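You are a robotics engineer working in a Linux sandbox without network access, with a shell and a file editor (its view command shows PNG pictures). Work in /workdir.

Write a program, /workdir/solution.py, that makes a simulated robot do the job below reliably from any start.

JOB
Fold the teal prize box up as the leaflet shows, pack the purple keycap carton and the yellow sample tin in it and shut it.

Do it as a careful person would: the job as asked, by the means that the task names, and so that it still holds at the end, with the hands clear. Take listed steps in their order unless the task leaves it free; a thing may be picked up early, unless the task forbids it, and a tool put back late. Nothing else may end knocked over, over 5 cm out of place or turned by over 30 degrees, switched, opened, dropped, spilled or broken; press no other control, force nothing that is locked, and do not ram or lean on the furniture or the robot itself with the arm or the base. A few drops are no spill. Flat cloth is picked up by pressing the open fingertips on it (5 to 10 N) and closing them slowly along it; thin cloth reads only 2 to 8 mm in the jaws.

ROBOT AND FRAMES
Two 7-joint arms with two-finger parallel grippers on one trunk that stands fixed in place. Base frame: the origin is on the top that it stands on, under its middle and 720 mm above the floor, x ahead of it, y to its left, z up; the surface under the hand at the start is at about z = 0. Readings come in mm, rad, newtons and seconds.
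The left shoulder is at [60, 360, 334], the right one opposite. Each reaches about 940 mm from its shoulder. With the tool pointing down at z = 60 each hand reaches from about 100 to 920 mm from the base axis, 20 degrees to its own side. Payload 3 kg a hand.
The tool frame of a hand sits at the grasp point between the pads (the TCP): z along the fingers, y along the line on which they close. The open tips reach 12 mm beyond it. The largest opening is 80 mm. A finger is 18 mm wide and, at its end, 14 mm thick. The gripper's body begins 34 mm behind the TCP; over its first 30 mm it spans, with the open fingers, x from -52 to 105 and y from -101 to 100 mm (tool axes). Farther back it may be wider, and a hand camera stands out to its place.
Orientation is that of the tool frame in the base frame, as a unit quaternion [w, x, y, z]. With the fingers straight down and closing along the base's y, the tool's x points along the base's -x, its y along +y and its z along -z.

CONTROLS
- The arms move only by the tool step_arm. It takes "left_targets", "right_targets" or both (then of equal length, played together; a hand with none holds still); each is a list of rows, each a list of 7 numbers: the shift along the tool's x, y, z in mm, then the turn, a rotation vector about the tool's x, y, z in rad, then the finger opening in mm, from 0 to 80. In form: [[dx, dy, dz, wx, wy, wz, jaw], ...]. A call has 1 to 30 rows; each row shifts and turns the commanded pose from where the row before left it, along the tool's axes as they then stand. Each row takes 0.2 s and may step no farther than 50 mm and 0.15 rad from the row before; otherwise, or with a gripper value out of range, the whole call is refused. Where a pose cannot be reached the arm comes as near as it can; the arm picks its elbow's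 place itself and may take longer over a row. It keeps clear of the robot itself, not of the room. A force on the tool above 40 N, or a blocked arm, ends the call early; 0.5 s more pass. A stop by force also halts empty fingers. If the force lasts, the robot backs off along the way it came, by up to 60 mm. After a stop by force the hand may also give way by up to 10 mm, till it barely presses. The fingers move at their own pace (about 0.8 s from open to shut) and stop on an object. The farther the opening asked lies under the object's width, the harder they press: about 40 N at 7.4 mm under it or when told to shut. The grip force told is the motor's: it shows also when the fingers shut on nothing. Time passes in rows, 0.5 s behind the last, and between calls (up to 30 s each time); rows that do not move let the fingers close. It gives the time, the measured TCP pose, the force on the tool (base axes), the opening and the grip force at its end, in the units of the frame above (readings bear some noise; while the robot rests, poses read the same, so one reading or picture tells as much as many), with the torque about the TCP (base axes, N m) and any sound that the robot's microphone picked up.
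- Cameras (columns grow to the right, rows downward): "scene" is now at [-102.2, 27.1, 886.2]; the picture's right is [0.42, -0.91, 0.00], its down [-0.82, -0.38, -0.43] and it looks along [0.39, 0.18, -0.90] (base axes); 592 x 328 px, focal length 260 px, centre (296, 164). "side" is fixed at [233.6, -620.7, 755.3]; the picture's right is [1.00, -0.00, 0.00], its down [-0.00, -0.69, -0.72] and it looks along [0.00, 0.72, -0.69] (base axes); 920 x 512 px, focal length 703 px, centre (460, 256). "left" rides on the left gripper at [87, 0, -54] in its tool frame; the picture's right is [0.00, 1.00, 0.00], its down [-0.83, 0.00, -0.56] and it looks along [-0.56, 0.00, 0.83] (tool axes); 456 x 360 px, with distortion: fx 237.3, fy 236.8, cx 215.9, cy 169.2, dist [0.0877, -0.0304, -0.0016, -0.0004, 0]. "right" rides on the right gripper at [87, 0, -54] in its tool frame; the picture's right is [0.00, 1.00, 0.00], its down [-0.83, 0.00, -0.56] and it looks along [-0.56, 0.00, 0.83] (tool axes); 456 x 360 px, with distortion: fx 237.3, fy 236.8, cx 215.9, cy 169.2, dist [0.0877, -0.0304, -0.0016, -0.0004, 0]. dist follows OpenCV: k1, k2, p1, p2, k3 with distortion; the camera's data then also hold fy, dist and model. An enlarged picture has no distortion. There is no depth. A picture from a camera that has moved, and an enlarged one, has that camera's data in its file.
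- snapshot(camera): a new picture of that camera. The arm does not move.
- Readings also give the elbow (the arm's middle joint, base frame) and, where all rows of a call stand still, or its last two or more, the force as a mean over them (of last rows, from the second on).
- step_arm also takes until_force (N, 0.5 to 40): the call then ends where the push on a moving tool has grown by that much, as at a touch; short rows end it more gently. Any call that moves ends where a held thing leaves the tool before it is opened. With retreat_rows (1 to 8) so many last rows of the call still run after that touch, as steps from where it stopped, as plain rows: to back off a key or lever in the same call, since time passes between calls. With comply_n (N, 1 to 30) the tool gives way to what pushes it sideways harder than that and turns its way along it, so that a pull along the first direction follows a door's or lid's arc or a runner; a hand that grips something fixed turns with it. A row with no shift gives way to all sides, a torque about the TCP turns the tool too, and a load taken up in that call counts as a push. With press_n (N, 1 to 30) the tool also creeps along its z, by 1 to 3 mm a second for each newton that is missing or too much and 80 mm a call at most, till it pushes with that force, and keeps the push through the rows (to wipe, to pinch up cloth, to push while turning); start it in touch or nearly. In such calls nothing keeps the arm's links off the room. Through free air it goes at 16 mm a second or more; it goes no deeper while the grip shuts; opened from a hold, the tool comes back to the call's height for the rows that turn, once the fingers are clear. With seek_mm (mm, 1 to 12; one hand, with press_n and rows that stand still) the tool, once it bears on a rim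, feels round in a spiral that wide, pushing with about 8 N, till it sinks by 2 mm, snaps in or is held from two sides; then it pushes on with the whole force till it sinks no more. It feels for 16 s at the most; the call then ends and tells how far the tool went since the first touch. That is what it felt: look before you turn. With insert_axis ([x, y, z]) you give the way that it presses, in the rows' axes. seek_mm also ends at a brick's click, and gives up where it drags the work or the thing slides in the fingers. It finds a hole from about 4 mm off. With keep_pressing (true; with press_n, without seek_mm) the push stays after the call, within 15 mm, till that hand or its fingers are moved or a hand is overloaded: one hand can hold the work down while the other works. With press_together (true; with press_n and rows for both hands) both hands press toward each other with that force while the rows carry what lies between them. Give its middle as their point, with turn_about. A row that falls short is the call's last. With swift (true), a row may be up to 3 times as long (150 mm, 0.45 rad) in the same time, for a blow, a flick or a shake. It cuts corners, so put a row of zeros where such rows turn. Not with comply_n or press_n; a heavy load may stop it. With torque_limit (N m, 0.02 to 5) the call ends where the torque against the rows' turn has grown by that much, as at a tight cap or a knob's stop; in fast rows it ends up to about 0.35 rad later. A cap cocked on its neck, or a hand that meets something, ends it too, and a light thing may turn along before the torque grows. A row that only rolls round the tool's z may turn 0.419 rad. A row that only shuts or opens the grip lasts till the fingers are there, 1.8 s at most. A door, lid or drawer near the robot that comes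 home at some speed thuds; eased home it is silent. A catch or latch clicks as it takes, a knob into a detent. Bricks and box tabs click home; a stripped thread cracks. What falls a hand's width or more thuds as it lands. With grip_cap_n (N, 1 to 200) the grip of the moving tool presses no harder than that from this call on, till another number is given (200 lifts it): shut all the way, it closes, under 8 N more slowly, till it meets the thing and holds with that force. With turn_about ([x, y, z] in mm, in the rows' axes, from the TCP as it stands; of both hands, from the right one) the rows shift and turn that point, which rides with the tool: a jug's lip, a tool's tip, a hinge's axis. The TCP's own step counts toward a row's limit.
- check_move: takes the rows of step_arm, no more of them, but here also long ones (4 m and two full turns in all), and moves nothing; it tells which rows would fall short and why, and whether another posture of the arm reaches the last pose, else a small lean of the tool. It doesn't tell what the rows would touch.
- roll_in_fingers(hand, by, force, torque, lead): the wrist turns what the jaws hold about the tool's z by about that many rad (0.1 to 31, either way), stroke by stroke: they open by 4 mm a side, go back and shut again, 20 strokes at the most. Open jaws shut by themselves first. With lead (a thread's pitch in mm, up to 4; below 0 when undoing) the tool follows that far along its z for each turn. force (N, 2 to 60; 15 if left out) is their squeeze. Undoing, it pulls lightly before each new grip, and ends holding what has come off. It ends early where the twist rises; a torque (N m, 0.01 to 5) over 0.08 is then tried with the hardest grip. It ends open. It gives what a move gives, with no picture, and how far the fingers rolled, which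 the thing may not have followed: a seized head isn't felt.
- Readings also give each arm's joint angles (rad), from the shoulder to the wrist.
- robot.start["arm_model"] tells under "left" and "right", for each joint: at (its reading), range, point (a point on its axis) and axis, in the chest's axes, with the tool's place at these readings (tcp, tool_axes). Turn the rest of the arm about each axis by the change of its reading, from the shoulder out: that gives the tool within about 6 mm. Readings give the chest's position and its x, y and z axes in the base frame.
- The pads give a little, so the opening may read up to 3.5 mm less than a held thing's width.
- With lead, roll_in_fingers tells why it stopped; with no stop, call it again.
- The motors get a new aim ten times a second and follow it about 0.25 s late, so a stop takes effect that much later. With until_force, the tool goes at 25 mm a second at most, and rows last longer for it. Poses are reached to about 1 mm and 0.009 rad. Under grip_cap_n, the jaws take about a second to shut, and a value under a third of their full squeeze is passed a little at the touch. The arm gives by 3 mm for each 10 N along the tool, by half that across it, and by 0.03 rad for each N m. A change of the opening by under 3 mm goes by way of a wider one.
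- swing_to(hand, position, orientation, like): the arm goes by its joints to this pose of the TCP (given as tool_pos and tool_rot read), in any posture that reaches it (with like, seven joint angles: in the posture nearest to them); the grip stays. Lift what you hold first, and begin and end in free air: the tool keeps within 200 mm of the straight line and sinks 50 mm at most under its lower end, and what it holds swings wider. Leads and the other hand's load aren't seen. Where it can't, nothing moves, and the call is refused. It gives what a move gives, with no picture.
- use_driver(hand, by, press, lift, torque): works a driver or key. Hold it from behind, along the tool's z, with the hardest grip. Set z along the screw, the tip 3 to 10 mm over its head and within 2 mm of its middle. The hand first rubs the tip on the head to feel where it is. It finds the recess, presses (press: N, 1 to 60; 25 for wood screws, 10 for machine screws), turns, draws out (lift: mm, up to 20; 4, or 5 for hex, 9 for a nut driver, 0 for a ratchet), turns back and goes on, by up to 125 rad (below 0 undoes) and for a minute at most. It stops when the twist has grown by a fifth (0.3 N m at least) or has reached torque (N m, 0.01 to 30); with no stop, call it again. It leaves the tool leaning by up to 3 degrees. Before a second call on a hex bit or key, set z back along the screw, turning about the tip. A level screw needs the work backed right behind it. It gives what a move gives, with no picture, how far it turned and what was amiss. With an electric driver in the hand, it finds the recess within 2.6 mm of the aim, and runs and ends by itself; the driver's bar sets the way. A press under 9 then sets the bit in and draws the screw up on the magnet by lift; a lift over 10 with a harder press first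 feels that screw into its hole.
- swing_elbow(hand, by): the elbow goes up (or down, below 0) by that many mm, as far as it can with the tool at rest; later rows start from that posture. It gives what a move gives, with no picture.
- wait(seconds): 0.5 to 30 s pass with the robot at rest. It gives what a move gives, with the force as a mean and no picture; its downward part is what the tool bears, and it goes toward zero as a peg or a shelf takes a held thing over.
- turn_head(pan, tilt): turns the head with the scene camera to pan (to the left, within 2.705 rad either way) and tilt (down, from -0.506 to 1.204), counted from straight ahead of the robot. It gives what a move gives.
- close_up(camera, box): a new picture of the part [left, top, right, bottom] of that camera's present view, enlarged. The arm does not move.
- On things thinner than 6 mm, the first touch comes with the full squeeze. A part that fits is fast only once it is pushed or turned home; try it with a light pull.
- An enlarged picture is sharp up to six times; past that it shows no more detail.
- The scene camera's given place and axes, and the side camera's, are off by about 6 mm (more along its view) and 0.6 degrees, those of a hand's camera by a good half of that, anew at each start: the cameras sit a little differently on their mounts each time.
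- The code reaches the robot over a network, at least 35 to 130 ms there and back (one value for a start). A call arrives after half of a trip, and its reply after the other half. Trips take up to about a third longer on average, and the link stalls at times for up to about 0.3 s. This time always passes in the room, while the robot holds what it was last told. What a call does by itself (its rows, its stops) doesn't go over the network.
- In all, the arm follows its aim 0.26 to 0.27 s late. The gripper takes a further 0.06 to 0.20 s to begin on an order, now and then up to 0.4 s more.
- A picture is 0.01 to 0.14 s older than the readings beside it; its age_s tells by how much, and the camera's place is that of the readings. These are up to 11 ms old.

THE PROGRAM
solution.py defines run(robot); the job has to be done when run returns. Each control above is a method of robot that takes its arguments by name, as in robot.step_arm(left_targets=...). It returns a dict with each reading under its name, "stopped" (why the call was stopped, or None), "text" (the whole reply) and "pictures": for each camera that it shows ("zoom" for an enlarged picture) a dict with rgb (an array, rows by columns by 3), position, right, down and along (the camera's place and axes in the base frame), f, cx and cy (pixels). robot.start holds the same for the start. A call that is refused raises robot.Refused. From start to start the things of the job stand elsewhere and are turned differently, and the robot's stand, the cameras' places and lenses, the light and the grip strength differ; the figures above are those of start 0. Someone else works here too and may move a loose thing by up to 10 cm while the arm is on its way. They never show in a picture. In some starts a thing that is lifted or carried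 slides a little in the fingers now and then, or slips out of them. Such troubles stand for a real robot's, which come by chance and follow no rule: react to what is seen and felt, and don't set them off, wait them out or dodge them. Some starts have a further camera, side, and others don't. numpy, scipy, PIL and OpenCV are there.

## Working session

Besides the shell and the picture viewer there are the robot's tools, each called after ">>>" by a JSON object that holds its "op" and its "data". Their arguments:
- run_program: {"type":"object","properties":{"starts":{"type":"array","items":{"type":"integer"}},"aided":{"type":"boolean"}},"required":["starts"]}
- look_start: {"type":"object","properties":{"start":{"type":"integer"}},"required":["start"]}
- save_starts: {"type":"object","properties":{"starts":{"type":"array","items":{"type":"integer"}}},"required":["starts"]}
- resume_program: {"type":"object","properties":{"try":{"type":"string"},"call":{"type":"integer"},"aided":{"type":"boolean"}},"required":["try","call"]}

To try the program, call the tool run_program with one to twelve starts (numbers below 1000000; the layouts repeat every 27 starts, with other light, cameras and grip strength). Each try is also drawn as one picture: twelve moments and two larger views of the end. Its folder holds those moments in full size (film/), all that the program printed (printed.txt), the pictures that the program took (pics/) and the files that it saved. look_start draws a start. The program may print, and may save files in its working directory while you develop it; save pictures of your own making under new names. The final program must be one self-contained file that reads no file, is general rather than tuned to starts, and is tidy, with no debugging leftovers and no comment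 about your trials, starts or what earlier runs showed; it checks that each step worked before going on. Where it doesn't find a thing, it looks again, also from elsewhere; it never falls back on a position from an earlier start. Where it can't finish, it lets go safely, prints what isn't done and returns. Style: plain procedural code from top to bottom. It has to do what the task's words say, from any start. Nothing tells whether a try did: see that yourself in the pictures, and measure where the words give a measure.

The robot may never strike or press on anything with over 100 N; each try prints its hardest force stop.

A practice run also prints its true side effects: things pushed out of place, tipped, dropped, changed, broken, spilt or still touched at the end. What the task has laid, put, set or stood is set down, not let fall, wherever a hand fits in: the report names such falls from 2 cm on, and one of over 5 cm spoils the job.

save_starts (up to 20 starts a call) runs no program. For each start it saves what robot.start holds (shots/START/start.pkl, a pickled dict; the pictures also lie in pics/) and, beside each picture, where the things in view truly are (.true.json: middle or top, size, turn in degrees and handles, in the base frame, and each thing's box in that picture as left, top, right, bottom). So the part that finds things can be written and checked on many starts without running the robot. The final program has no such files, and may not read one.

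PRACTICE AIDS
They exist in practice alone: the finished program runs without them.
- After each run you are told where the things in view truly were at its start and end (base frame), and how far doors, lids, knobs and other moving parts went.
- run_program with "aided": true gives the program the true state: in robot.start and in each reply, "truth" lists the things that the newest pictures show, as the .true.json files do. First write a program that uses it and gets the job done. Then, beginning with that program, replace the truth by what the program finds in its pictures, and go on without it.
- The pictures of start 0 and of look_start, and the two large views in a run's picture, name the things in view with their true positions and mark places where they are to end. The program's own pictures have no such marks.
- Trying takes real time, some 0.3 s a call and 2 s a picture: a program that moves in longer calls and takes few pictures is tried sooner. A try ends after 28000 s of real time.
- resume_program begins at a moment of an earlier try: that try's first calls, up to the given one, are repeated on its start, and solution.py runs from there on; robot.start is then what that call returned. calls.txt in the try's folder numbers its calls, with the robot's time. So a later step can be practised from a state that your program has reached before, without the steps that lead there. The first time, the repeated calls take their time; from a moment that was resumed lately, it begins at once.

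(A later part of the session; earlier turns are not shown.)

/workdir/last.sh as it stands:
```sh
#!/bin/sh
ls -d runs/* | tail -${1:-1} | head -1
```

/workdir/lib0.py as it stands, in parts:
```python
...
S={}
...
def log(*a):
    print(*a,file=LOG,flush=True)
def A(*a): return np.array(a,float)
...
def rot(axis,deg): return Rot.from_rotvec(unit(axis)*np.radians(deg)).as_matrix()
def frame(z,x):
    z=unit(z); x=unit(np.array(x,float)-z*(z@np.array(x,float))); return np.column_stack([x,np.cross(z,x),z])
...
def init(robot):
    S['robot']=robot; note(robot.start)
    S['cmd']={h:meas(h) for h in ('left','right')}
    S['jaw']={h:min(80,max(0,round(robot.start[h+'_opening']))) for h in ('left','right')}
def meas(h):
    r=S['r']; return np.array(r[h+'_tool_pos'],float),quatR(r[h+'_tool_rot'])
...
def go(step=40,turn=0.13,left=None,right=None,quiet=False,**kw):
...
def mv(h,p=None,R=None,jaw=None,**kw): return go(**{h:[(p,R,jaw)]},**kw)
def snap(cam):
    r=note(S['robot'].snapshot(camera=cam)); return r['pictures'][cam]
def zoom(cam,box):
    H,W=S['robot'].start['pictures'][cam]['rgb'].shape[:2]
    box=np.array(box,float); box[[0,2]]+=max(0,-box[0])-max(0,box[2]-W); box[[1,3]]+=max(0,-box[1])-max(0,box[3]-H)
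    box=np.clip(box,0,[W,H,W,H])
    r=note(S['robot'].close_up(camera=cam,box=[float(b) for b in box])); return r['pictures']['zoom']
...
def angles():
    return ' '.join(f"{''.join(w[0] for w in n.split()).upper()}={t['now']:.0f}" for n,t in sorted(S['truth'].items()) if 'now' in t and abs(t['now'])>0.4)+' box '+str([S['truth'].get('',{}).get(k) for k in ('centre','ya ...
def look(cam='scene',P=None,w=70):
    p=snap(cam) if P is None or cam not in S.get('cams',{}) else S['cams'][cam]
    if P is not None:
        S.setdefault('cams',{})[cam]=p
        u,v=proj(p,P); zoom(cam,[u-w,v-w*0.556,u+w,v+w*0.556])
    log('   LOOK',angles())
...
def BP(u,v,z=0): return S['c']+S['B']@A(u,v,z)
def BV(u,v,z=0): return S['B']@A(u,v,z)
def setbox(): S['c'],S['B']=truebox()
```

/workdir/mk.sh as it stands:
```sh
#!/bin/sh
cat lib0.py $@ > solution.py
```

>>> {"op": "run_program", "data": {"starts": [23], "aided": true}}

```text
start 23: the program ran to its end; ended at 98 s after 44 calls; force stops 2, the hardest at 40 N; side effects: none; picture: runs/019_start23/film.png
truly, at the start (base frame, mm): teal prize box middle [121.0, 161.0, 2.0], turned -83.0 degrees; purple keycap carton middle [94.0, 625.0, 16.0], turned -34.0 degrees; teal prize box inside top [122.0, 161.0, 3.0], turned -83.0 degrees; yellow sample tin middle [162.0, 579.0, 16.0], turned -34.0 degrees; prizes board middle [121.0, 593.0, 4.0], turned -34.0 degrees; leaflet middle [648.0, 267.0, 133.0], turned -90.0 degrees; teal prize box right lid wing middle [336.0, 80.0, 2.0], turned to 0.0 degrees (shut 90.0, open 0.0); teal prize box lid flap middle [413.0, 195.0, 2.0], turned to -0.0 degrees (shut 90.0, open 0.0); orange t-shirt middle [358.0, 668.0, 28.0]; teal t-shirt middle [606.0, -289.0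, 28.0]; teal prize box lid middle [321.0, 184.0, 2.0], turned to -0.0 degrees (shut 90.0, open 0.0); folded purple t-shirt middle [370.0, -281.0, 31.0], turned -89.0 degrees; teal prize box right back ear middle [236.0, 57.0, 2.0], turned to 0.0 degrees (shut 90.0, open 0.0); folded purple t-shirt middle [364.0, -276.0, 10.0], turned -91.0 degrees
truly, at the end (base frame, mm): teal prize box middle [163.0, 125.0, 2.0], turned -84.0 degrees; purple keycap carton middle [94.0, 625.0, 16.0], turned -34.0 degrees; teal prize box inside top [164.0, 125.0, 3.0], turned -84.0 degrees; yellow sample tin middle [162.0, 579.0, 16.0], turned -34.0 degrees; teal prize box lid middle [363.0, 146.0, 2.0], turned to 0.0 degrees (shut 90.0, open 0.0); teal prize box lid flap middle [456.0, 156.0, 2.0], turned to 0.2 degrees (shut 90.0, open 0.0); teal prize box right side middle [175.0, 9.0, 2.0], turned to 0.2 degrees (shut 90.0, open 0.0); teal prize box front wall middle [60.0, 114.0, 2.0], turned to 0.0 degrees (shut 90.0, open 0.0); teal prize box right lid wing middle [377.0, 42.0, 2.0], turned to 0.1 degrees (shut 90.0, open 0.0); teal prize box left lid wing middle [355.0, 251.0, 2.0], turned to 0.1 degrees (shut 90.0, open 0.0); teal prize box back wall middle [265.0, 136.0, 2.0], turned to -0.0 degrees (shut 90.0, open 0.0); teal prize box right front ear middle [73.0, -1.0, 2.0], turned to -0.0 degrees (shut 90.0, open 0.0); teal prize box wall top middle [30.0, 111.0, 2.0], turned to -0.0 degrees (shut 90.0, open 0.0); teal prize box right back ear middle [277.0, 20.0, 2.0], turned to 0.2 degrees (shut 90.0, open 0.0); teal prize box left side middle [150.0, 240.0, 2.0], turned to 0.2 degrees (shut 90.0, open 0.0); teal prize box inner wall middle [1.0, 108.0, 2.0], turned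 to -0.0 degrees (shut 90.0, open 0.0)
truly, parts that move: teal prize box right lid wing turns from 90 (shut) to 0 (open) degrees: 0 at the start, 0 to 0.1 on the way, 0.1 at the end; teal prize box lid flap turns from 90 (shut) to 0 (open) degrees: -0 at the start, -0 to 0.2 on the way, 0.2 at the end; teal prize box lid turns from 90 (shut) to 0 (open) degrees: -0 at the start, -0.1 to -0 on the way, 0 at the end; teal prize box right back ear turns from 90 (shut) to 0 (open) degrees: 0 at the start, 0 to 0.2 on the way, 0.2 at the end; teal prize box left lid wing turns from 90 (shut) to 0 (open) degrees: 0 at the start, 0 to 0.1 on the way, 0.1 at the end; teal prize box right side turns from 90 (shut) to 0 (open) degrees: -0 at the start, -0 to 0.2 on the way, 0.2 at the end; teal prize box back wall turns from 90 (shut) to 0 (open) degrees: -0 at the start, -0 to 0.1 on the way, -0 at the end; teal prize box right front ear turns from 90 (shut) to 0 (open) degrees: -0 at the start, -0 to -0 on the way, -0 at the end
```

```bash
cd /workdir; cat $(./last.sh)/log.txt | cut -c1-130 | grep -v "changed by"
```

```text
 box [[121.0, 161.0, 2.0], -83.0, 0]
bare table
t8 r [330.  -50.7  12.3] e [ 0.  -0.7  0. ] 0.002 F [0.1 0.5 0. ] j 80.1 0.0 STOP row 8 (right hand): the force on the tool change
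t10 r [330.  -50.6  12.3] e [ 0.  -0.6  0. ] 0.000 F [-0.8 -1.   6. ] j 80.1 0.1  
drag (0, 10) 1 5 0
t12 r [330.4 -40.8  12.3] e [ 0.4 -0.8  0. ] 0.000 F [0.3 1.  2.3] j 80.0 0.0  
      T [-0.07, 0.02, 0.05]  box [[121.0, 161.0, 2.0], -83.0, 0]
drag (0, 10) 1 5 0
t15 r [331.  -30.4  12.2] e [ 1.  -0.4  0. ] 0.002 F [ 1.  -0.3  5.5] j 80.0 0.0  
      T [-0.16, 0.03, 0.03]  box [[121.0, 161.0, 2.0], -83.0, 0]
drag (10, 0) 1 5 0
t16 r [332.3 -30.1  12.2] e [0. 0. 0.] 0.000 F [-0.4  0.4 -0.3] j 80.1 0.0 STOP row 4 (right hand): the force on the tool passed i
      T [-0.02, -0.01, 0.02]  box [[121.0, 161.0, 2.0], -83.0, 0]
card, closed, 20N
t22 r [199.6 150.6  15.3] e [-0.4  0.6  0. ] 0.004 F [-0.3 -0.1  0. ] j 0.0 15.3 STOP row 8 (right hand): the force on the tool ch
t24 r [199.8 151.3  15.3] e [-0.2  1.3  0. ] 0.006 F [-3.7 -7.2 20. ] j 0.0 15.8  
drag (20, 0) 1 20 0
t29 r [217.  153.7  15.2] e [-3.   3.7  0. ] 0.010 F [-7.9  0.2 18.7] j 0.0 15.9  
      T [-0.05, 0.08, -0.01]  box [[138.0, 164.0, 2.0], -83.0, 0]
drag (0, -20) 2 20 0
t31 r [220.8 137.5  15.3] e [0.8 7.5 0. ] 0.018 F [-0.2  7.1 19.6] j 0.0 15.6  
      T [0.06, 0.05, -0.03]  box [[142.0, 148.0, 2.0], -83.0, 0]
drag (0, -30) 4 20 0
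t34 r [221.2 105.6  15.1] e [1.2 5.6 0. ] 0.016 F [ 0.3  5.4 18.7] j 0.0 15.2  
      T [-0.02, 0.03, -0.03]  box [[142.0, 119.0, 2.0], -84.0, 0]
card, pitched
t37 r [223.9  99.4  17.9] e [0. 0. 0.] 0.000 F [-1.   0.7  3.2] j 78.3 0.1 STOP row 6 (right hand): the force on the tool passed i
t38 r [223.9  99.4  18.1] e [0. 0. 0.] 0.003 F [ 0.  -0.2  0.4] j 78.3 0.0 STOP row 2 (right hand): the force on the tool changed 
t40 r [224.1  99.9  17.6] e [ 0.2  0.5 -0. ] 0.006 F [-2.3 -2.5  8.4] j 77.4 0.0  
drag (20, 0) 1 10 0
t44 r [242.8 100.6  17.5] e [-1.1  1.2  0. ] 0.004 F [-2.9 -1.2  9.9] j 78.1 0.0  
      T [0.08, 0.03, 0.06]  box [[160.0, 119.0, 2.0], -83.0, 0]
drag (0, -20) 2 10 0
t47 r [244.7  82.1  17.6] e [0.8 2.7 0. ] 0.010 F [0.5 4.7 8.7] j 78.0 0.1  
      T [0.07, -0.02, 0.02]  box [[162.0, 103.0, 2.0], -84.0, 0]
drag (-20, 0) 2 10 0
t50 r [226.4  80.9  17.4] e [2.5 1.5 0. ] 0.015 F [ 3.7  0.7 10.2] j 78.0 0.1  
      T [0.1, -0.12, -0.05]  box [[145.0, 103.0, 2.0], -84.0, 0]
drag (0, 30) 4 10 0
t52 r [224.4 108.5  17.4] e [ 0.5 -0.9  0. ] 0.008 F [ 0.6 -3.8  9.2] j 77.7 0.0  
      T [0.17, -0.03, -0.04]  box [[143.0, 125.0, 2.0], -84.0, 0]
card, rolled
t57 r [219.6  96.4  18.3] e [-0.4 -0.4  0. ] 0.008 F [-0.8  1.2  1.4] j 0.0 17.1 STOP row 6 (right hand): the force on the tool ch
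t59 r [219.3  96.5  17.7] e [-0.7 -0.3  0. ] 0.010 F [-1.7 -1.5 10.7] j 0.0 17.5  
drag (20, 0) 1 10 0
t63 r [236.9  97.2  17.7] e [-3.1  0.4  0. ] 0.006 F [-4.5  0.3 10.2] j 0.0 17.2  
      T [-0.12, 0.04, -0.03]  box [[160.0, 125.0, 2.0], -84.0, 0]
drag (0, -20) 2 10 0
t66 r [239.5  78.6  17.9] e [-0.5  1.8  0. ] 0.011 F [-0.2  3.6  8.9] j 0.0 17.7  
      T [-0.01, 0.01, -0.03]  box [[163.0, 109.0, 2.0], -84.0, 0]
drag (0, 20) 2 10 0
t69 r [239.6  95.   17.5] e [-0.4 -1.8  0. ] 0.010 F [-0.2 -4.6  9.8] j 0.0 17.8  
      T [-0.12, -0.01, 0.01]  box [[163.0, 125.0, 2.0], -84.0, 0]
held card
t78 l [400.9 150.4  15.3] e [-0.8  0.3  0. ] 0.000 F [ 0.4  0.  -0.1] j 80.0 0.0 STOP row 7 (left hand): the force on the tool cha
t80 l [400.9 150.4  15. ] e [-0.8  0.3  0. ] 0.002 F [-3.8  3.8 29.8] j 80.0 0.1  
t83 r [156.1  91.1  15.4] e [-0.1 -3.   0. ] 0.006 F [0.5 0.4 0.3] j 77.7 0.1 STOP row 6 (right hand): the force on the tool chang
t85 r [156.   91.3  15.2] e [-0.2 -2.8  0. ] 0.005 F [ 0.7 -1.7  6.3] j 77.7 0.5  
drag (-10, 0) 1 5 0
t88 r [147.1  91.3  15.4] e [ 0.9 -2.8  0. ] 0.007 F [ 4.7 -1.1  5.4] j 78.0 0.0  
      T [-0.13, -0.04, 0.12]  box [[163.0, 125.0, 2.0], -84.0, 0]
drag (-10, 0) 1 5 0
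t90 r [136.6  91.4  15.4] e [ 0.4 -2.7  0. ] 0.007 F [4.  0.3 5.9] j 78.0 0.1  
      T [-0.18, -0.03, 0.15]  box [[163.0, 125.0, 2.0], -84.0, 0]
drag (10, 0) 1 5 0
t93 r [144.5  91.1  15.4] e [-1.7 -3.   0. ] 0.002 F [-2.4  0.6  4.2] j 78.0 0.1  
      T [-0.14, 0.04, -0.12]  box [[163.0, 125.0, 2.0], -84.0, 0]
drag (10, 0) 1 5 0
t95 r [154.1  91.3  15.3] e [-2.1 -2.8  0. ] 0.002 F [-4.9 -0.7  6.8] j 77.8 0.4  
      T [-0.18, 0.04, -0.11]  box [[163.0, 125.0, 2.0], -84.0, 0]
   LOOK  box [[163.0, 125.0, 2.0], -84.0, 0]
```

```bash
cd /workdir
cat > prim.py <<'E'
UP=A(0,0,1)
def tool(xdir,lean=(0,0)):
    R=frame([0,0,-1],xdir); l=A(lean[0],lean[1],0); n=np.linalg.norm(l)
    return R if n<1e-6 else rot(np.cross(UP,l),n)@R
def corners(R,jaw=0): return np.array([[x,y,12.2] for x in(-8.6,8.6) for y in(-14.5-jaw/2,14.5+jaw/2)])@R.T
def tipat(P,R,d=None,jaw=0):
    C=corners(R,jaw); o=C.mean(0); o[2]=C[:,2].min()
    if d is not None: o=o+d*((C-o)@d).max()
    return np.array(P,float)-o
def ang(t=''): log('      ',t,angles())
def lift(h,z=130):
    p,R=S['cmd'][h]
    if p[2]<z-1: go(**{h:[(p+UP*4,None),(p+UP*14,None),([p[0],p[1],max(z,p[2]+14)],None)]},quiet=True)
def travel(h,p,R,jaw=None,z=130):
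    lift(h,z); p=np.array(p,float)
    go(**{h:[([p[0],p[1],max(z,p[2]+30)],R,jaw),(p+UP*30,R),(p+UP*12,R),(p+UP*4,R),(p,R)]},quiet=True)
def hold(h,P,R,jaw=78,N=28,keep=True):
    travel(h,tipat(P+A(0,0,4),R,jaw=jaw),R,jaw)
    mv(h,tipat(P-A(0,0,4),R,jaw=jaw),step=0.8,until_force=3,quiet=True)
    go(**{h:[(None,None)]*6},press_n=N,insert_axis=list(R.T@-UP),**({'keep_pressing':True} if keep else {}))
def arc(H,o,r,t,lap,pre=0):
    t=np.radians(t); e=o*np.cos(t)+UP*np.sin(t); n=o*np.sin(t)-UP*np.cos(t)
    return H+e*(r-pre)+1.5*n-UP*lap if t<=np.pi/2 else H+e*(r-lap)+1.5*n
def edge(h,H,o,r,R,gap=5,hover=1.2):
    travel(h,tipat(H+o*(r+gap)+UP*2.5,R,-o),R,0)
    mv(h,tipat(H+o*(r+gap)-UP*6,R,-o),step=0.7,until_force=2,quiet=True)
    z0=meas(h)[0][2]
    p=S['cmd'][h][0].copy(); p[2]=z0+hover
    go(**{h:[(p,None),(p-o*1,None),(None,None)]})
    p[2]+=np.clip(z0+hover-meas(h)[0][2],-1,1)
    mv(h,p-o*(gap+6),step=0.7,until_force=2)
    e=meas(h)[0]; nom=tipat(H+o*r,R,-o); log('   edge off',(e-nom)@o,'height',e[2]-z0)
    return H+o*((e-nom)@o),z0
def fold(h,H,o,r,R,peak,pre=3,t1=45,lap=13,lap2=17):
    H,z0=edge(h,H,o,r,R)
    p0=S['cmd'][h][0].copy(); p0[2]+=np.clip(z0+0.8-meas(h)[0][2],-1,0.5)
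    go(**{h:[(p0-o*pre*k/3,None) for k in (1,2,3,3)]})
    for ts in ([1,2.5,5,8,11,15],np.linspace(19,t1,8)):
        go(**{h:[(p0+arc(H,o,r,t,0,pre+t*0.02)-arc(H,o,r,0,0),None) for t in ts]}); ang()
    rest=0.65*(t1-16)
    go(**{h:[(tipat(arc(H,o,r,t,0)+o*(t1-t)*0.15,R,-o),None) for t in np.linspace(t1,rest,5)]+[(tipat(arc(H,o,r,rest,lap)+o*4,R,-o),None)]},step=5); ang()
    go(**{h:[(tipat(arc(H,o,r,rest,lap)-o*1,R,-o),None)]+[(tipat(arc(H,o,r,t,lap)-o*2,R,-o),None) for t in np.arange(rest+3,52,4)]},step=4); ang()
    go(**{h:[(tipat(arc(H,o,r,t,np.interp(t,[52,90],[lap,lap2]))-o*np.interp(t,[52,80],[2,0]),R,-o),None) for t in np.arange(56,91,5)]}); ang()
    go(**{h:[(tipat(arc(H,o,r,t,lap2),R,-o),None) for t in [*np.arange(96,peak,6),peak]]}); ang()
    go(**{h:[(tipat(arc(H,o,r,t,lap2),R,-o),None) for t in np.linspace(peak,92,5)]+[(tipat(arc(H,o,r,90,lap2)+o*24,R,-o),None)]},step=10); ang()
E
cat > exp.py <<'E'
def run(robot):
    init(robot); setbox(); log(angles())
    mv('left',[420,520,330],quiet=True); snap('scene')
    R=tool(BV(0,-1))
    hold('right',BP(0,0,3),R,N=20,keep=False)
    p,R=S['cmd']['right']; yaw=np.degrees(np.arctan2(*S['B'][1::-1,0])); log('yaw',yaw)
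    R2=rot(UP,0-yaw)@R
    go(right=[(A(200,120,p[2]),rot(UP,15)@R),(A(340,50,p[2]),R2)],step=5,turn=0.035,press_n=20); ang()
    lift('right'); mv('right',[340,-250,200],quiet=True)
    look('scene'); setbox()
    hold('left',BP(0,190,3),tool(BV(-1,0),BV(0,0)[:2]),N=29)
    fold('right',BP(89.5,20,1.5),BV(1,0),53.5,tool(BV(-1,0)),132)
    look('scene',BP(0,0))
    fold('right',BP(-89.5,20,1.5),BV(-1,0),53.5,tool(BV(-1,0)),132)
    lift('right'); look('scene',BP(0,0))
E
./mk.sh prim.py exp.py
cat > lg.sh <<'E'
#!/bin/sh
cat $(./last.sh)/log.txt | grep -v "changed by as" | sed 's/the force on the tool passed its limit.*/FORCE40/; s/ hand out of reach, approached as far as the arm can//' | cut -c1-${1:-150}
E
chmod +x lg.sh
```

```text
(no output)
```

>>> {"op": "run_program", "data": {"starts": [23], "aided": true}}

```text
start 23: the program ran to its end; ended at 218 s after 61 calls; force stops 1, the hardest at 40 N; side effects: prize box lid is still touched; picture: runs/020_start23/film.png
truly, at the start (base frame, mm): teal prize box middle [121.0, 161.0, 2.0], turned -83.0 degrees; purple keycap carton middle [94.0, 625.0, 16.0], turned -34.0 degrees; teal prize box inside top [122.0, 161.0, 3.0], turned -83.0 degrees; yellow sample tin middle [162.0, 579.0, 16.0], turned -34.0 degrees; prizes board middle [121.0, 593.0, 4.0], turned -34.0 degrees; leaflet middle [648.0, 267.0, 133.0], turned -90.0 degrees; teal prize box right lid wing middle [336.0, 80.0, 2.0], turned to 0.0 degrees (shut 90.0, open 0.0); teal prize box lid flap middle [413.0, 195.0, 2.0], turned to -0.0 degrees (shut 90.0, open 0.0); orange t-shirt middle [358.0, 668.0, 28.0]; teal t-shirt middle [606.0, -289.0, 28.0]; teal prize box lid middle [321.0, 184.0, 2.0], turned to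 -0.0 degrees (shut 90.0, open 0.0); folded purple t-shirt middle [370.0, -281.0, 31.0], turned -89.0 degrees; teal prize box right back ear middle [236.0, 57.0, 2.0], turned to 0.0 degrees (shut 90.0, open 0.0); folded purple t-shirt middle [364.0, -276.0, 10.0], turned -91.0 degrees
truly, at the end (base frame, mm): teal prize box middle [133.0, 160.0, 2.0], turned -82.0 degrees; purple keycap carton middle [94.0, 625.0, 16.0], turned -34.0 degrees; teal prize box inside top [135.0, 160.0, 3.0], turned -82.0 degrees; yellow sample tin middle [162.0, 579.0, 16.0], turned -34.0 degrees; teal prize box lid middle [333.0, 187.0, 1.0], turned to 0.1 degrees (shut 90.0, open 0.0); teal prize box back wall middle [236.0, 174.0, 1.0], turned to -0.1 degrees (shut 90.0, open 0.0); teal prize box right side middle [149.0, 45.0, 7.0], turned to 11.3 degrees (shut 90.0, open 0.0); teal prize box lid flap middle [425.0, 199.0, 2.0], turned to 0.1 degrees (shut 90.0, open 0.0); teal prize box left lid wing middle [322.0, 292.0, 2.0], turned to 0.3 degrees (shut 90.0, open 0.0); teal prize box right lid wing middle [350.0, 83.0, 2.0], turned to 0.3 degrees (shut 90.0, open 0.0); teal prize box right back ear middle [250.0, 59.0, 7.0], turned to 0.1 degrees (shut 90.0, open 0.0); teal prize box left back ear middle [220.0, 289.0, 2.0], turned to 0.2 degrees (shut 90.0, open 0.0); teal prize box right front ear middle [47.0, 32.0, 6.0], turned to -0.6 degrees (shut 90.0, open 0.0); teal prize box front wall middle [31.0, 146.0, 2.0], turned to 0.0 degrees (shut 90.0, open 0.0); teal prize box wall top middle [1.0, 142.0, 2.0], turned to 0.0 degrees (shut 90.0, open 0.0); teal prize box left side middle [118.0, 275.0, 2.0], turned to 0.1 degrees (shut 90.0, open 0.0)
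truly, parts that move: teal prize box right lid wing turns from 90 (shut) to 0 (open) degrees: 0 at the start, 0 to 0.3 on the way, 0.3 at the end; teal prize box lid flap turns from 90 (shut) to 0 (open) degrees: -0 at the start, -0 to 0.1 on the way, 0.1 at the end; teal prize box lid turns from 90 (shut) to 0 (open) degrees: -0 at the start, -0 to 3.6 on the way, 0.1 at the end; teal prize box right back ear turns from 90 (shut) to 0 (open) degrees: 0 at the start, 0 to 0.1 on the way, 0.1 at the end; teal prize box left lid wing turns from 90 (shut) to 0 (open) degrees: 0 at the start, 0 to 0.3 on the way, 0.3 at the end; teal prize box back wall turns from 90 (shut) to 0 (open) degrees: -0 at the start, -0.1 to -0 on the way, -0.1 at the end; teal prize box front wall turns from 90 (shut) to 0 (open) degrees: -0 at the start, -0 to -0 on the way, 0 at the end; teal prize box left side turns from 90 (shut) to 0 (open) degrees: -0 at the start, -0 to 0.1 on the way, 0.1 at the end
```

```bash
cd /workdir; ./lg.sh
```

```text
 box [[121.0, 161.0, 2.0], -83.0, 0]
t12 r [-0.7  0.3 15. ] e [-0.7  0.3  0. ] 0.002 F [ 4.5 -2.2 19.9] j 79.4 0.2  
yaw -83.0
t13 r [ 7.8 14.1 15.3] e [0. 0. 0.] 0.000 F [-0.4 -0.5  1.7] j 79.9 0.1 STOP row 6 (right hand): FORCE40
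         box [[134.0, 157.0, 2.0], -81.0, 0]
   LOOK  box [[134.0, 157.0, 2.0], -81.0, 0]
t27 l [  0.5 190.2  15.2] e [0.5 0.2 0. ] 0.002 F [-0.7 -0.9 28.9] j 80.0 0.0  
t35 r [155.7  16.   13.1] e [ 0.1 -4.  -0.7] 0.007 F [-0.5 -0.3 -0.4] j 0.0 15.3  
   edge off 0.22699655882849934 height 1.3000000000000007
t39 r [151.5  16.3  13.3] e [ 2.7 -3.7 -0.3] 0.008 F [ 6.5 -0.9  1.1] j 0.0 15.5  
t41 r [150.8  16.5  25.7] e [ 3.6 -3.5 -0.9] 0.005 F [ 6.4  0.8 -1.4] j 0.0 15.1  
        L=4 RS=6 box [[134.0, 157.0, 10.0], -82.0, 4]
t43 r [134.4  15.1  49.5] e [-0.1 -4.9  0.4] 0.007 F [ 1.  -0.2  0.5] j 0.0 15.2  
        RFE=1 RS=6 box [[133.0, 159.0, 2.0], -82.0, 0]
t46 r [154.   15.2  17.2] e [ 0.5 -4.8  0.6] 0.007 F [-0.5 -0.1  0.3] j 0.0 15.8  
        RFE=1 RS=6 box [[133.0, 159.0, 2.0], -82.0, 0]
t48 r [137.5  15.6  41.6] e [ 5.6 -4.4  1. ] 0.009 F [17.4 -4.2  4.9] j 0.0 15.3  
        RS=32 box [[133.0, 163.0, 2.0], -83.0, 0]
t50 r [102.5  15.8  50.7] e [-1.  -4.2  0.3] 0.006 F [ 0.2  0.1 -0.6] j 0.0 15.2  
        RFE=-1 RS=11 box [[133.0, 163.0, 2.0], -83.0, 0]
t52 r [75.  16.1 41.9] e [ 0.  -3.9  0.1] 0.007 F [-0.6 -0.1 -0.5] j 0.0 15.5  
        RFE=-1 RS=11 box [[133.0, 162.0, 2.0], -83.0, 0]
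t55 r [124.4  15.2  50.6] e [ 0.6 -4.8  0.4] 0.008 F [-0.3  0.4 -1.3] j 0.0 14.8  
        RFE=-1 RS=11 box [[133.0, 162.0, 2.0], -83.0, 0]
   LOOK RFE=-1 RS=11 box [[133.0, 162.0, 2.0], -83.0, 0]
t57 r [125.8  15.7 129.5] e [0. 0. 0.] 0.000 F [-1.2  0.4 -0.7] j 0.0 15.0  ["right: row 1 (row 1: the arm would meet the robot's body; short by 37.0 
t155 r [35.6 34.5 84.1] e [0. 0. 0.] 0.000 F [ 0.6 -0.4 -0.1] j 0.0 15.3  ["right: row 1 (row 1: the arm would meet the robot's body; short by 38.0 mm
t162 r [34.8 35.1 85. ] e [20.1  2.2  0.6] 0.000 F [0.7 0.1 0.1] j 0.0 15.4  
t169 r [34.8 35.1 85. ] e [41.   3.9  0.4] 0.000 F [0.6 0.4 0. ] j 0.0 15.5  
t175 r [34.  35.7 85.2] e [61.1  6.2  0.3] 0.000 F [-0.8 -0.8 -0.6] j 0.0 15.2  
t182 r [32.6 36.6 85.2] e [80.6  8.8  0.1] 0.008 F [-0.1  0.1  0.3] j 0.0 14.9  
t188 r [32.6 36.6 85.2] e [101.6  10.5  -0.2] 0.008 F [ 0.5  0.3 -0.8] j 0.0 15.2  
t195 r [32.6 36.6 85.2] e [122.5  12.2  -0.4] 0.008 F [-0.1 -0.8  0.2] j 0.0 15.2  
   edge off -183.40813871141322 height 1.4000000000000057
t198 r [33.9 37.7 85.5] e [-1.1  3.4  2. ] 0.008 F [-0.8 -0.2 -0.4] j 0.0 15.3  
t200 r [36.4 37.2 98.3] e [-0.3  2.9  1.7] 0.008 F [ 0.1 -0.2  0.3] j 0.0 15.7  
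        RFE=-1 RS=11 box [[133.0, 160.0, 2.0], -82.0, 0]
t202 r [ 49.   37.2 120.5] e [-0.4  2.9  1.4] 0.008 F [0.6 0.4 0.1] j 0.0 15.6  
        RFE=-1 RS=11 box [[133.0, 160.0, 2.0], -82.0, 0]
t207 r [36.7 22.  41.3] e [0. 0. 0.] 0.000 F [-0.4  0.1  0.3] j 0.0 15.0  ["right: row 20 (row 20: the arm would meet the robot's body; short by 3.0 m
        RFE=-1 RS=11 box [[133.0, 160.0, 2.0], -82.0, 0]
t211 r [51.4 20.8 41.2] e [-0.3  0.8  0.6] 0.000 F [0.1 0.4 0.1] j 0.0 15.2  
        RFE=-1 RS=11 box [[133.0, 160.0, 2.0], -82.0, 0]
t213 r [79.9 20.8 51.6] e [-0.1  0.8  1.2] 0.000 F [ 0.7  0.4 -0.4] j 0.0 15.3  
        RFE=-1 RS=11 box [[133.0, 160.0, 2.0], -82.0, 0]
t215 r [108.9  20.1  42.5] e [0.3 0.1 0.7] 0.000 F [-0.1 -0.2 -0.5] j 0.0 15.6  
        RFE=-1 RS=11 box [[133.0, 160.0, 2.0], -82.0, 0]
t217 r [59.7 20.9 50.4] e [-0.1  0.9  0.2] 0.002 F [0.6 0.4 0. ] j 0.0 15.8  
        RFE=-1 RS=11 box [[133.0, 160.0, 2.0], -82.0, 0]
t218 r [60.8 20.5 90. ] e [0. 0. 0.] 0.000 F [ 0.6 -0.2 -0.5] j 0.0 15.1  ["right: row 3 (row 3: the arm would meet the robot's body; short by 8.0 mm 
   LOOK RFE=-1 RS=11 box [[133.0, 160.0, 2.0], -82.0, 0]
```

```bash
cd /workdir; python3 - <<'E'
s=open('prim.py').read()
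s=s.replace("""    go(**{h:[([p[0],p[1],max(z,p[2]+30)],R,jaw),(p+UP*30,R),(p+UP*12,R),(p+UP*4,R),(p,R)]},quiet=True)
""","""    go(**{h:[([p[0],p[1],max(z,p[2]+30)],R,jaw),(p+UP*30,R),(p+UP*20,R)]},quiet=True)
    m=meas(h)
    if np.linalg.norm(m[0]-S['cmd'][h][0])>1.6: S['cmd'][h]=m
    go(**{h:[(p+UP*10,R),(p+UP*3,R),(p,R)]},quiet=True)
""")
open('prim.py','w').write(s)
E
cat > exp.py <<'E'
def run(robot):
    init(robot); setbox(); log(angles())
    mv('left',[420,560,330],quiet=True); snap('scene')
    def pose():
        b=S['truth']['']; return A(b['centre'][0],b['centre'][1],b['yaw'])
    def leg(d,a,step,turn,N):
        p,R=S['cmd']['right']; p2,R2=p+A(*d,0),rot(UP,a)@R; b0=pose(); m0=meas('right'); n=0; t0=S['r']['t']
        for k in range(4):
            r=go(right=[(A(p2[0],p2[1],S['cmd']['right'][0][2]),R2)],step=step,turn=turn,press_n=N,insert_axis=list(R.T@-UP),quiet=True)
            if not r['stopped']: break
            n+=1; go(right=[(None,None)]*4,press_n=N,insert_axis=list(R.T@-UP),quiet=True)
        log('LEG',d,a,'step',step,turn,'N',N,'stops',n,'box',pose()-b0,'t %.0f'%(S['r']['t']-t0))
    for name,lean,jaw in (('open',0,78),('pitch',20,78),('closed',0,0)):
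        log(name); setbox()
        hold('right',BP(0,0,3),tool([-1,0,0],(lean,0)),jaw=jaw,N=15,keep=False)
        if name=='open': leg((90,-60),0,3,0.02,15)
        for step,turn,N in ((2,0.015,15),(4,0.03,15),(3,0.02,10)):
            leg((0,-40),20,step,turn,N); leg((-40,0),0,step,turn,N); leg((40,40),-20,step,turn,N)
        lift('right')
E
./mk.sh prim.py exp.py
```

```text
(no output)
```

>>> {"op": "run_program", "data": {"starts": [23], "aided": true}}

```text
start 23: the program ran to its end; ended at 199 s after 100 calls; force stops 30, the hardest at 44 N; side effects: none; picture: runs/021_start23/film.png
truly, at the start (base frame, mm): teal prize box middle [121.0, 161.0, 2.0], turned -83.0 degrees; purple keycap carton middle [94.0, 625.0, 16.0], turned -34.0 degrees; teal prize box inside top [122.0, 161.0, 3.0], turned -83.0 degrees; yellow sample tin middle [162.0, 579.0, 16.0], turned -34.0 degrees; prizes board middle [121.0, 593.0, 4.0], turned -34.0 degrees; leaflet middle [648.0, 267.0, 133.0], turned -90.0 degrees; teal prize box right lid wing middle [336.0, 80.0, 2.0], turned to 0.0 degrees (shut 90.0, open 0.0); teal prize box lid flap middle [413.0, 195.0, 2.0], turned to -0.0 degrees (shut 90.0, open 0.0); orange t-shirt middle [358.0, 668.0, 28.0]; teal t-shirt middle [606.0, -289.0, 28.0]; teal prize box lid middle [321.0, 184.0, 2.0], turned to -0.0 degrees (shut 90.0, open 0.0); folded purple t-shirt middle [370.0, -281.0, 31.0], turned -89.0 degrees; teal prize box right back ear middle [236.0, 57.0, 2.0], turned to 0.0 degrees (shut 90.0, open 0.0); folded purple t-shirt middle [364.0, -276.0, 10.0], turned -91.0 degrees
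truly, at the end (base frame, mm): teal prize box middle [132.0, 39.0, 2.0], turned -70.0 degrees; purple keycap carton middle [94.0, 625.0, 16.0], turned -34.0 degrees; teal prize box inside top [133.0, 40.0, 3.0], turned -70.0 degrees; yellow sample tin middle [162.0, 579.0, 16.0], turned -34.0 degrees; teal prize box front wall middle [34.0, 4.0, 2.0], turned to 0.0 degrees (shut 90.0, open 0.0); teal prize box right side middle [171.0, -70.0, 2.0], turned to 0.2 degrees (shut 90.0, open 0.0); teal prize box wall top middle [6.0, -6.0, 2.0], turned to 0.0 degrees (shut 90.0, open 0.0); teal prize box back wall middle [229.0, 74.0, 2.0], turned to 0.0 degrees (shut 90.0, open 0.0); teal prize box left side middle [92.0, 149.0, 2.0], turned to 0.2 degrees (shut 90.0, open 0.0); teal prize box right front ear middle [74.0, -105.0, 2.0], turned to 0.0 degrees (shut 90.0, open 0.0); teal prize box inner wall middle [-21.0, -16.0, 2.0], turned to -0.0 degrees (shut 90.0, open 0.0); teal prize box left front ear middle [-4.0, 114.0, 2.0], turned to 0.0 degrees (shut 90.0, open 0.0); teal prize box right back ear middle [267.0, -35.0, 2.0], turned to 0.2 degrees (shut 90.0, open 0.0); teal prize box left back ear middle [189.0, 183.0, 2.0], turned to 0.1 degrees (shut 90.0, open 0.0); teal prize box lid middle [321.0, 107.0, 2.0], turned to -0.0 degrees (shut 90.0, open 0.0); teal prize box right lid wing middle [360.0, 10.0, 2.0], turned to 0.2 degrees (shut 90.0, open 0.0)
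truly, parts that move: teal prize box right lid wing turns from 90 (shut) to 0 (open) degrees: 0 at the start, 0 to 0.2 on the way, 0.2 at the end; teal prize box lid flap turns from 90 (shut) to 0 (open) degrees: -0 at the start, -0 to -0 on the way, -0 at the end; teal prize box lid turns from 90 (shut) to 0 (open) degrees: -0 at the start, -0 to -0 on the way, -0 at the end; teal prize box right back ear turns from 90 (shut) to 0 (open) degrees: 0 at the start, 0 to 0.2 on the way, 0.2 at the end; teal prize box left lid wing turns from 90 (shut) to 0 (open) degrees: 0 at the start, 0 to 0 on the way, 0 at the end; teal prize box back wall turns from 90 (shut) to 0 (open) degrees: -0 at the start, -0 to -0 on the way, 0 at the end; teal prize box front wall turns from 90 (shut) to 0 (open) degrees: -0 at the start, -0 to -0 on the way, 0 at the end; teal prize box left side turns from 90 (shut) to 0 (open) degrees: -0 at the start, -0 to 0.2 on the way, 0.2 at the end
```

```bash
cd /workdir; ./lg.sh
```

```text
 box [[121.0, 161.0, 2.0], -83.0, 0]
open
t12 r [-0.9  0.3 15.3] e [-0.9  0.3  0. ] 0.003 F [ 3.9  0.4 15.4] j 80.1 0.1  
LEG (90, -60) 0 step 3 0.02 N 15 stops 0 box [ 76. -36.   2.] t 9
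LEG (0, -40) 20 step 2 0.015 N 15 stops 0 box [  0. -28.   8.] t 5
t28 r [107.3  71.8  15.3] e [0. 0. 0.] 0.000 F [0.4 0.3 0.6] j 79.9 0.1 STOP row 6 (right hand): FORCE40
LEG (-40, 0) 0 step 2 0.015 N 15 stops 1 box [-28.   0.   0.] t 7
t36 r [98.4 46.8 15.3] e [0. 0. 0.] 0.000 F [ 0.4 -0.3  0.9] j 79.9 0.1 STOP row 8 (right hand): FORCE40
t38 r [96.8 47.6 15.3] e [0. 0. 0.] 0.000 F [-1.   0.   0.3] j 79.9 0.1 STOP row 3 (right hand): FORCE40
t40 r [96.4 47.7 15.3] e [0. 0. 0.] 0.000 F [-0.  -0.9  1.2] j 79.9 0.1 STOP row 3 (right hand): FORCE40
t44 r [85.9 60.  15.4] e [0. 0. 0.] 0.000 F [-0.1  0.4  1.4] j 79.9 0.1 STOP row 10 (right hand): FORCE40
LEG (40, 40) -20 step 2 0.015 N 15 stops 4 box [15. 17. -5.] t 12
LEG (0, -40) 20 step 4 0.03 N 15 stops 0 box [ -4. -19.   6.] t 3
t50 r [123.4  45.   15.4] e [0. 0. 0.] 0.000 F [ 0.1 -0.4  0.8] j 80.1 0.1 STOP row 5 (right hand): FORCE40
t54 r [119.3  21.   15.3] e [0. 0. 0.] 0.000 F [-0.4  0.5 -0.9] j 80.1 0.0 STOP row 8 (right hand): FORCE40
LEG (-40, 0) 0 step 4 0.03 N 15 stops 2 box [-29.  -2.  -1.] t 8
t58 r [115.6  20.4  15.3] e [0. 0. 0.] 0.000 F [-0.6  0.2  0.3] j 80.1 0.0 STOP row 4 (right hand): FORCE40
t60 r [113.6  22.1  15.2] e [0. 0. 0.] 0.000 F [0.4 0.6 2.2] j 80.1 0.0 STOP row 3 (right hand): FORCE40
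t63 r [109.6  26.   15.4] e [0. 0. 0.] 0.000 F [ 0.2 -1.2  1.2] j 80.0 0.1 STOP row 3 (right hand): FORCE40
t65 r [108.7  26.9  15.2] e [0. 0. 0.] 0.000 F [ 0.1 -0.4  1.6] j 80.1 0.0 STOP row 3 (right hand): FORCE40
LEG (40, 40) -20 step 4 0.03 N 15 stops 4 box [ 8.  9. -2.] t 10
LEG (0, -40) 20 step 3 0.02 N 10 stops 0 box [ -8. -23.   7.] t 4
LEG (-40, 0) 0 step 3 0.02 N 10 stops 0 box [-24.  -3.  -1.] t 3
t76 r [136.6  -9.8  15.5] e [0. 0. 0.] 0.000 F [0.9 0.3 2.1] j 80.1 0.2 STOP row 6 (right hand): FORCE40
t79 r [132.2  -4.4  15.5] e [0. 0. 0.] 0.000 F [-0.3  0.8  1.3] j 80.1 0.0 STOP row 4 (right hand): FORCE40
t82 r [127.4   1.9  15.4] e [0. 0. 0.] 0.000 F [-0.4 -0.3  0.9] j 80.2 0.1 STOP row 5 (right hand): FORCE40
t84 r [124.1   5.7  15.5] e [0. 0. 0.] 0.000 F [-0.6 -0.2  1.1] j 80.3 0.1 STOP row 4 (right hand): FORCE40
LEG (40, 40) -20 step 3 0.02 N 10 stops 4 box [14. 14. -2.] t 11
pitch
t95 r [ 0.5  4.  17.4] e [-0.8  0.1  0. ] 0.006 F [ 3.8 -3.5 15.4] j 80.3 0.0  
LEG (0, -40) 20 step 2 0.015 N 15 stops 0 box [  4. -24.   6.] t 5
LEG (-40, 0) 0 step 2 0.015 N 15 stops 0 box [-32.   1.   1.] t 5
t111 r [ 2.7  0.  17.5] e [0. 0. 0.] 0.000 F [1.7 0.8 2. ] j 80.1 0.1 STOP row 29 (right hand): FORCE40
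LEG (40, 40) -20 step 2 0.015 N 15 stops 1 box [ 30.  31. -13.] t 9
LEG (0, -40) 20 step 4 0.03 N 15 stops 0 box [  3. -23.   7.] t 3
LEG (-40, 0) 0 step 4 0.03 N 15 stops 0 box [-31.   0.   0.] t 3
t121 r [ 24.3 -44.2  17.6] e [0. 0. 0.] 0.000 F [-0.2 -0.3  1.5] j 80.0 0.0 STOP row 3 (right hand): FORCE40
t123 r [ 20.4 -35.3  17.5] e [0. 0. 0.] 0.000 F [ 1.  -0.2  1. ] j 80.0 0.1 STOP row 4 (right hand): FORCE40
t126 r [ 19.1 -34.2  17.7] e [0. 0. 0.] 0.000 F [ 0.8 -0.2  4.5] j 80.1 0.1 STOP row 2 (right hand): FORCE40
t128 r [ 16.5 -31.1  17.7] e [0. 0. 0.] 0.000 F [ 0.4 -0.6  0.4] j 80.1 0.1 STOP row 3 (right hand): FORCE40
LEG (40, 40) -20 step 4 0.03 N 15 stops 4 box [ 8.  9. -4.] t 10
LEG (0, -40) 20 step 3 0.02 N 10 stops 0 box [ -1. -23.   7.] t 4
t136 r [ 48.4 -60.   17.3] e [0. 0. 0.] 0.000 F [ 1.7  2.8 10. ] j 79.9 0.0  ["right: row 7 (row 7: the arm would meet the robot's body; short by 2.0 
LEG (-40, 0) 0 step 3 0.02 N 10 stops 0 box [-14.  -1.  -1.] t 2
LEG (40, 40) -20 step 3 0.02 N 10 stops 0 box [27. 27. -7.] t 4
closed
t149 r [-0.2 -1.5 15.3] e [-0.2 -1.5  0. ] 0.009 F [ 4.  -3.1 14.5] j 0.3 15.0  
t154 r [ 31.9 -10.2  15.1] e [0. 0. 0.] 0.000 F [-4.6  1.1 13.5] j 0.3 15.6  ["right: row 23 (row 23: the arm would meet the robot's body; short by 1.
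LEG (0, -40) 20 step 2 0.015 N 15 stops 0 box [  1. -29.   3.] t 5
t155 r [ 31.9 -10.2  15.1] e [0. 0. 0.] 0.000 F [-4.8  1.5 14.4] j 0.3 14.9  ["right: row 1 (row 1: the arm would meet the robot's body; short by 1.0 
LEG (-40, 0) 0 step 2 0.015 N 15 stops 0 box [0. 0. 0.] t 1
t157 r [30.6 -5.  15.6] e [0. 0. 0.] 0.000 F [-0.2  0.8  0. ] j 1.0 0.1 STOP row 7 (right hand): FORCE40
t159 r [30.3 -4.6 15.2] e [0. 0. 0.] 0.000 F [0.8 0.2 0.2] j 0.0 0.1 STOP row 3 (right hand): FORCE40
t163 r [22.9  5.4 15.1] e [0. 0. 0.] 0.000 F [-0.9  0.   1.9] j 0.0 0.2 STOP row 8 (right hand): FORCE40
t167 r [14.2 18.5 15.4] e [0. 0. 0.] 0.000 F [0.5 0.4 1.7] j 0.0 0.1 STOP row 10 (right hand): FORCE40
LEG (40, 40) -20 step 2 0.015 N 15 stops 4 box [18. 22. -2.] t 13
LEG (0, -40) 20 step 4 0.03 N 15 stops 0 box [  1. -29.   3.] t 3
t173 r [46.1 -9.5 15.2] e [0. 0. 0.] 0.000 F [ 3.5  5.4 16.5] j 0.5 0.8  ["right: row 6 (row 6: the arm would meet the robot's body; short by 3.0 mm a
LEG (-40, 0) 0 step 4 0.03 N 15 stops 0 box [-16.  -2.   0.] t 2
t174 r [40.9 -2.6 15.2] e [0. 0. 0.] 0.000 F [ 0.2 -0.1  3.7] j 0.1 0.1 STOP row 5 (right hand): FORCE40
t177 r [40.3 -1.8 15.6] e [0. 0. 0.] 0.000 F [ 0.5 -0.1  0.7] j 0.1 0.1 STOP row 3 (right hand): FORCE40
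t179 r [39.8 -0.3 15.4] e [0. 0. 0.] 0.000 F [-0.1 -0.2 -0.1] j 0.1 0.0 STOP row 3 (right hand): FORCE40
t182 r [38.   1.5 15.5] e [0. 0. 0.] 0.000 F [ 0.5  0.9 -0.4] j 0.1 0.0 STOP row 2 (right hand): FORCE40
LEG (40, 40) -20 step 4 0.03 N 15 stops 4 box [ 5.  9. -1.] t 10
LEG (0, -40) 20 step 3 0.02 N 10 stops 0 box [  0. -30.   3.] t 4
LEG (-40, 0) 0 step 3 0.02 N 10 stops 0 box [-20.   1.   0.] t 3
t192 r [ 61.8 -42.1  15.3] e [0. 0. 0.] 0.000 F [-0.  -0.8  0.5] j 0.1 0.1 STOP row 5 (right hand): FORCE40
t195 r [ 60.2 -39.9  15.4] e [0. 0. 0.] 0.000 F [ 0.2 -0.8 -0.7] j 0.1 0.0 STOP row 3 (right hand): FORCE40
t198 r [ 55.3 -31.6  15.2] e [0. 0. 0.] 0.000 F [ 2.  -2.4  8.1] j 0.1 0.1  ["right: row 4 (row 4: the arm would meet the robot's body; short by 2.0 m
LEG (40, 40) -20 step 3 0.02 N 10 stops 2 box [ 8. 10. -1.] t 7
```

```bash
cd /workdir
grep -l grip_cap runs/*/solution.py; for r in $(grep -l grip_cap runs/*/solution.py | tail -1); do sed -n '/^def run/,$p' $r; cat $(dirname $r)/log.txt | cut -c1-170 | tail -30; done
```

```text
runs/014_start24/solution.py
def run(robot):
    init(robot); setbox()
    S['cams']={'side':robot.start['pictures']['side'],'scene':robot.start['pictures']['scene']}
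    h='left'
    R0=rot(BV(0,1,0),-2)@frame([0,0,-1],BV(0,-1,0))
    go(right=[(A(450,-400,250),None,0)],left=[(BP(-150,140,200),R0,76)])
    mv(h,BP(-109,40,19))
    mv(h,BP(-109,40,5),step=0.7,until_force=2)
    go(left=[(None,None)]*5,press_n=15); log(S['r']['left_wrist_torque'])
    look('side',BP(-109,40,20),70)
    go(left=[(None,None,62)]*8,press_n=15,grip_cap_n=10); log(S['r']['left_wrist_torque'])
    look('side',BP(-109,40,20),70)
    j=S['r']['left_opening']
    p,R=S['cmd'][h]
    piv=p+R[:,2]*12+BV(1,0,0)*(j/2+12)
    for a0,a1 in ((0,6),(6,14),(14,22),(22,30)):
        p,R=S['cmd'][h]
        way=[]
        for a in np.arange(2,a1-a0+1,2):
            Q=rot(BV(0,1,0),a); way.append((piv+Q@(p-piv),Q@R,40))
        go(left=way,press_n=15); log(S['r']['left_wrist_torque'])
        look('side',BP(-109,40,20),70)
    go(left=[(None,None,80)]*5)
    look('side',BP(-109,40,20),70)
t4 l [-150.   140.1  197.9] e [ 0.   0.1 -2.1] 0.005 F [-0.4 -0.   0.3] j 75.9 0.0  
t4 r [325.3 259.5 246.3] e [ 1.8  0.8 -3.7] 0.004 F [-0.9 -0.5  0.7] j 0.1 25.0  
t6 l [-109.    39.3   19.3] e [-0.  -0.7  0.3] 0.004 F [ 0.5 -0.7 -0.2] j 75.9 0.0  
t8 l [-109.5   40.6   14.1] e [-0.5  0.6  0. ] 0.005 F [-1.1 -0.3 -0.8] j 75.9 0.0 STOP row 10 (left hand): the force on the tool changed by as much as was asked; 
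t10 l [-109.5   40.6   13.9] e [-0.5  0.6 -0. ] 0.005 F [-2.7 -1.  14.6] j 75.9 0.0  
[0.19, 0.04, -0.01]
   LOOK  box [[197.0, -72.0, 2.0], -91.0, 0]
t17 l [-110.6   40.5   13.9] e [-1.6  0.5 -0.1] 0.005 F [-5.6 -0.7 11.4] j 70.0 7.9  
[0.0, 0.06, 0.0]
   LOOK  box [[197.0, -69.0, 2.0], -91.0, 0]
t18 l [-107.6   40.6   17.5] e [-0.   0.6  0. ] 0.014 F [-1.1 -1.2  4.3] j 66.6 6.3  
[-0.26, 0.07, 0.04]
   LOOK LS=7 box [[196.0, -72.0, 2.0], -91.0, 0]
t20 l [-104.7   40.9   21.4] e [ 0.7  0.9 -0.1] 0.030 F [-6.7 -0.7 18.6] j 63.8 9.3  
[-0.9, 0.09, -0.05]
   LOOK LS=16 box [[197.0, -74.0, 2.0], -91.0, 0]
t23 l [-99.2  41.5  24.7] e [ 3.6  1.5 -1.3] 0.024 F [ 3.3 -0.1 11.3] j 41.1 0.1  
[-0.44, 0.04, 0.0]
   LOOK LS=4 box [[197.0, -66.0, 2.0], -92.0, 0]
t24 l [-96.6  41.3  27.6] e [ 3.5  1.3 -1.9] 0.025 F [ 5.5 -1.2 15.3] j 39.7 0.0  
[-0.49, 0.03, -0.01]
   LOOK LS=4 box [[197.0, -65.0, 2.0], -92.0, 0]
t27 l [-95.9  42.7  34.5] e [4.3 2.7 5. ] 0.054 F [-6.9  0.6 18.4] j 77.7 0.1  
   LOOK FW=1 LS=4 box [[198.0, -81.0, 2.0], -91.0, 0]
```

```bash
cd /workdir; python3 - <<'E'
s=open('lib0.py').read()
s=s.replace("H,W=S['robot'].start['pictures'][cam]['rgb'].shape[:2]","H,W={'side':(512,920),'scene':(328,592)}.get(cam,(360,456))")
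s=s.replace("""def setbox():""","""def retruth(cam='side'):
    p=snap(cam); S.setdefault('cams',{})[cam]=p
    if '' not in S['truth']: snap('scene')
    setbox(); log('   TRUE',angles())
def setbox():""")
open('lib0.py','w').write(s)
s=open('prim.py').read()
s+='''
def carry(h,sgn,v,R,way,jaw=44):
    travel(h,BP(sgn*97,v,70),R,jaw)
    mv(h,BP(sgn*97,v,40),step=10,quiet=True)
    go(**{h:[(None,None,0)]*5},grip_cap_n=25); ang('pinched')
    c=S['c']+BV(sgn*7.5,0); B=S['B']; p=S['cmd'][h][0]+UP*3; w=[(p,R)]
    for x,y,yaw in way:
        B2=rot(UP,yaw); w.append((A(x,y,0)+B2@B.T@(p-c),B2@B.T@R))
    go(**{h:w+[(w[-1][0]-UP*2.5,None),(None,None)]},step=15,turn=0.08); ang('carried')
    go(**{h:[(None,None,jaw)]*4},grip_cap_n=200,quiet=True); lift(h); ang('let go')
'''
open('prim.py','w').write(s)
E
cat > exp.py <<'E'
def run(robot):
    init(robot); setbox(); log(angles())
    retruth()
    hold('right',BP(45,20,3),tool(BV(-1,0),BV(20,0)[:2]),N=24)
    fold('left',BP(-89.5,30,1.5),BV(-1,0),53.5,tool(BV(1,0)),132)
    lift('right'); mv('right',[380,-300,200],quiet=True); retruth()
    carry('left',-1,30,tool(BV(0,-1)),[(200,0,-90)]); retruth()
    hold('left',BP(-20,20,3),tool(BV(-1,0),BV(-22,0)[:2]),N=24)
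    fold('right',BP(89.5,45,1.5),BV(1,0),53.5,tool(BV(-1,0)),132)
    lift('right'); lift('left'); retruth()
E
./mk.sh prim.py exp.py
```

```text
(no output)
```

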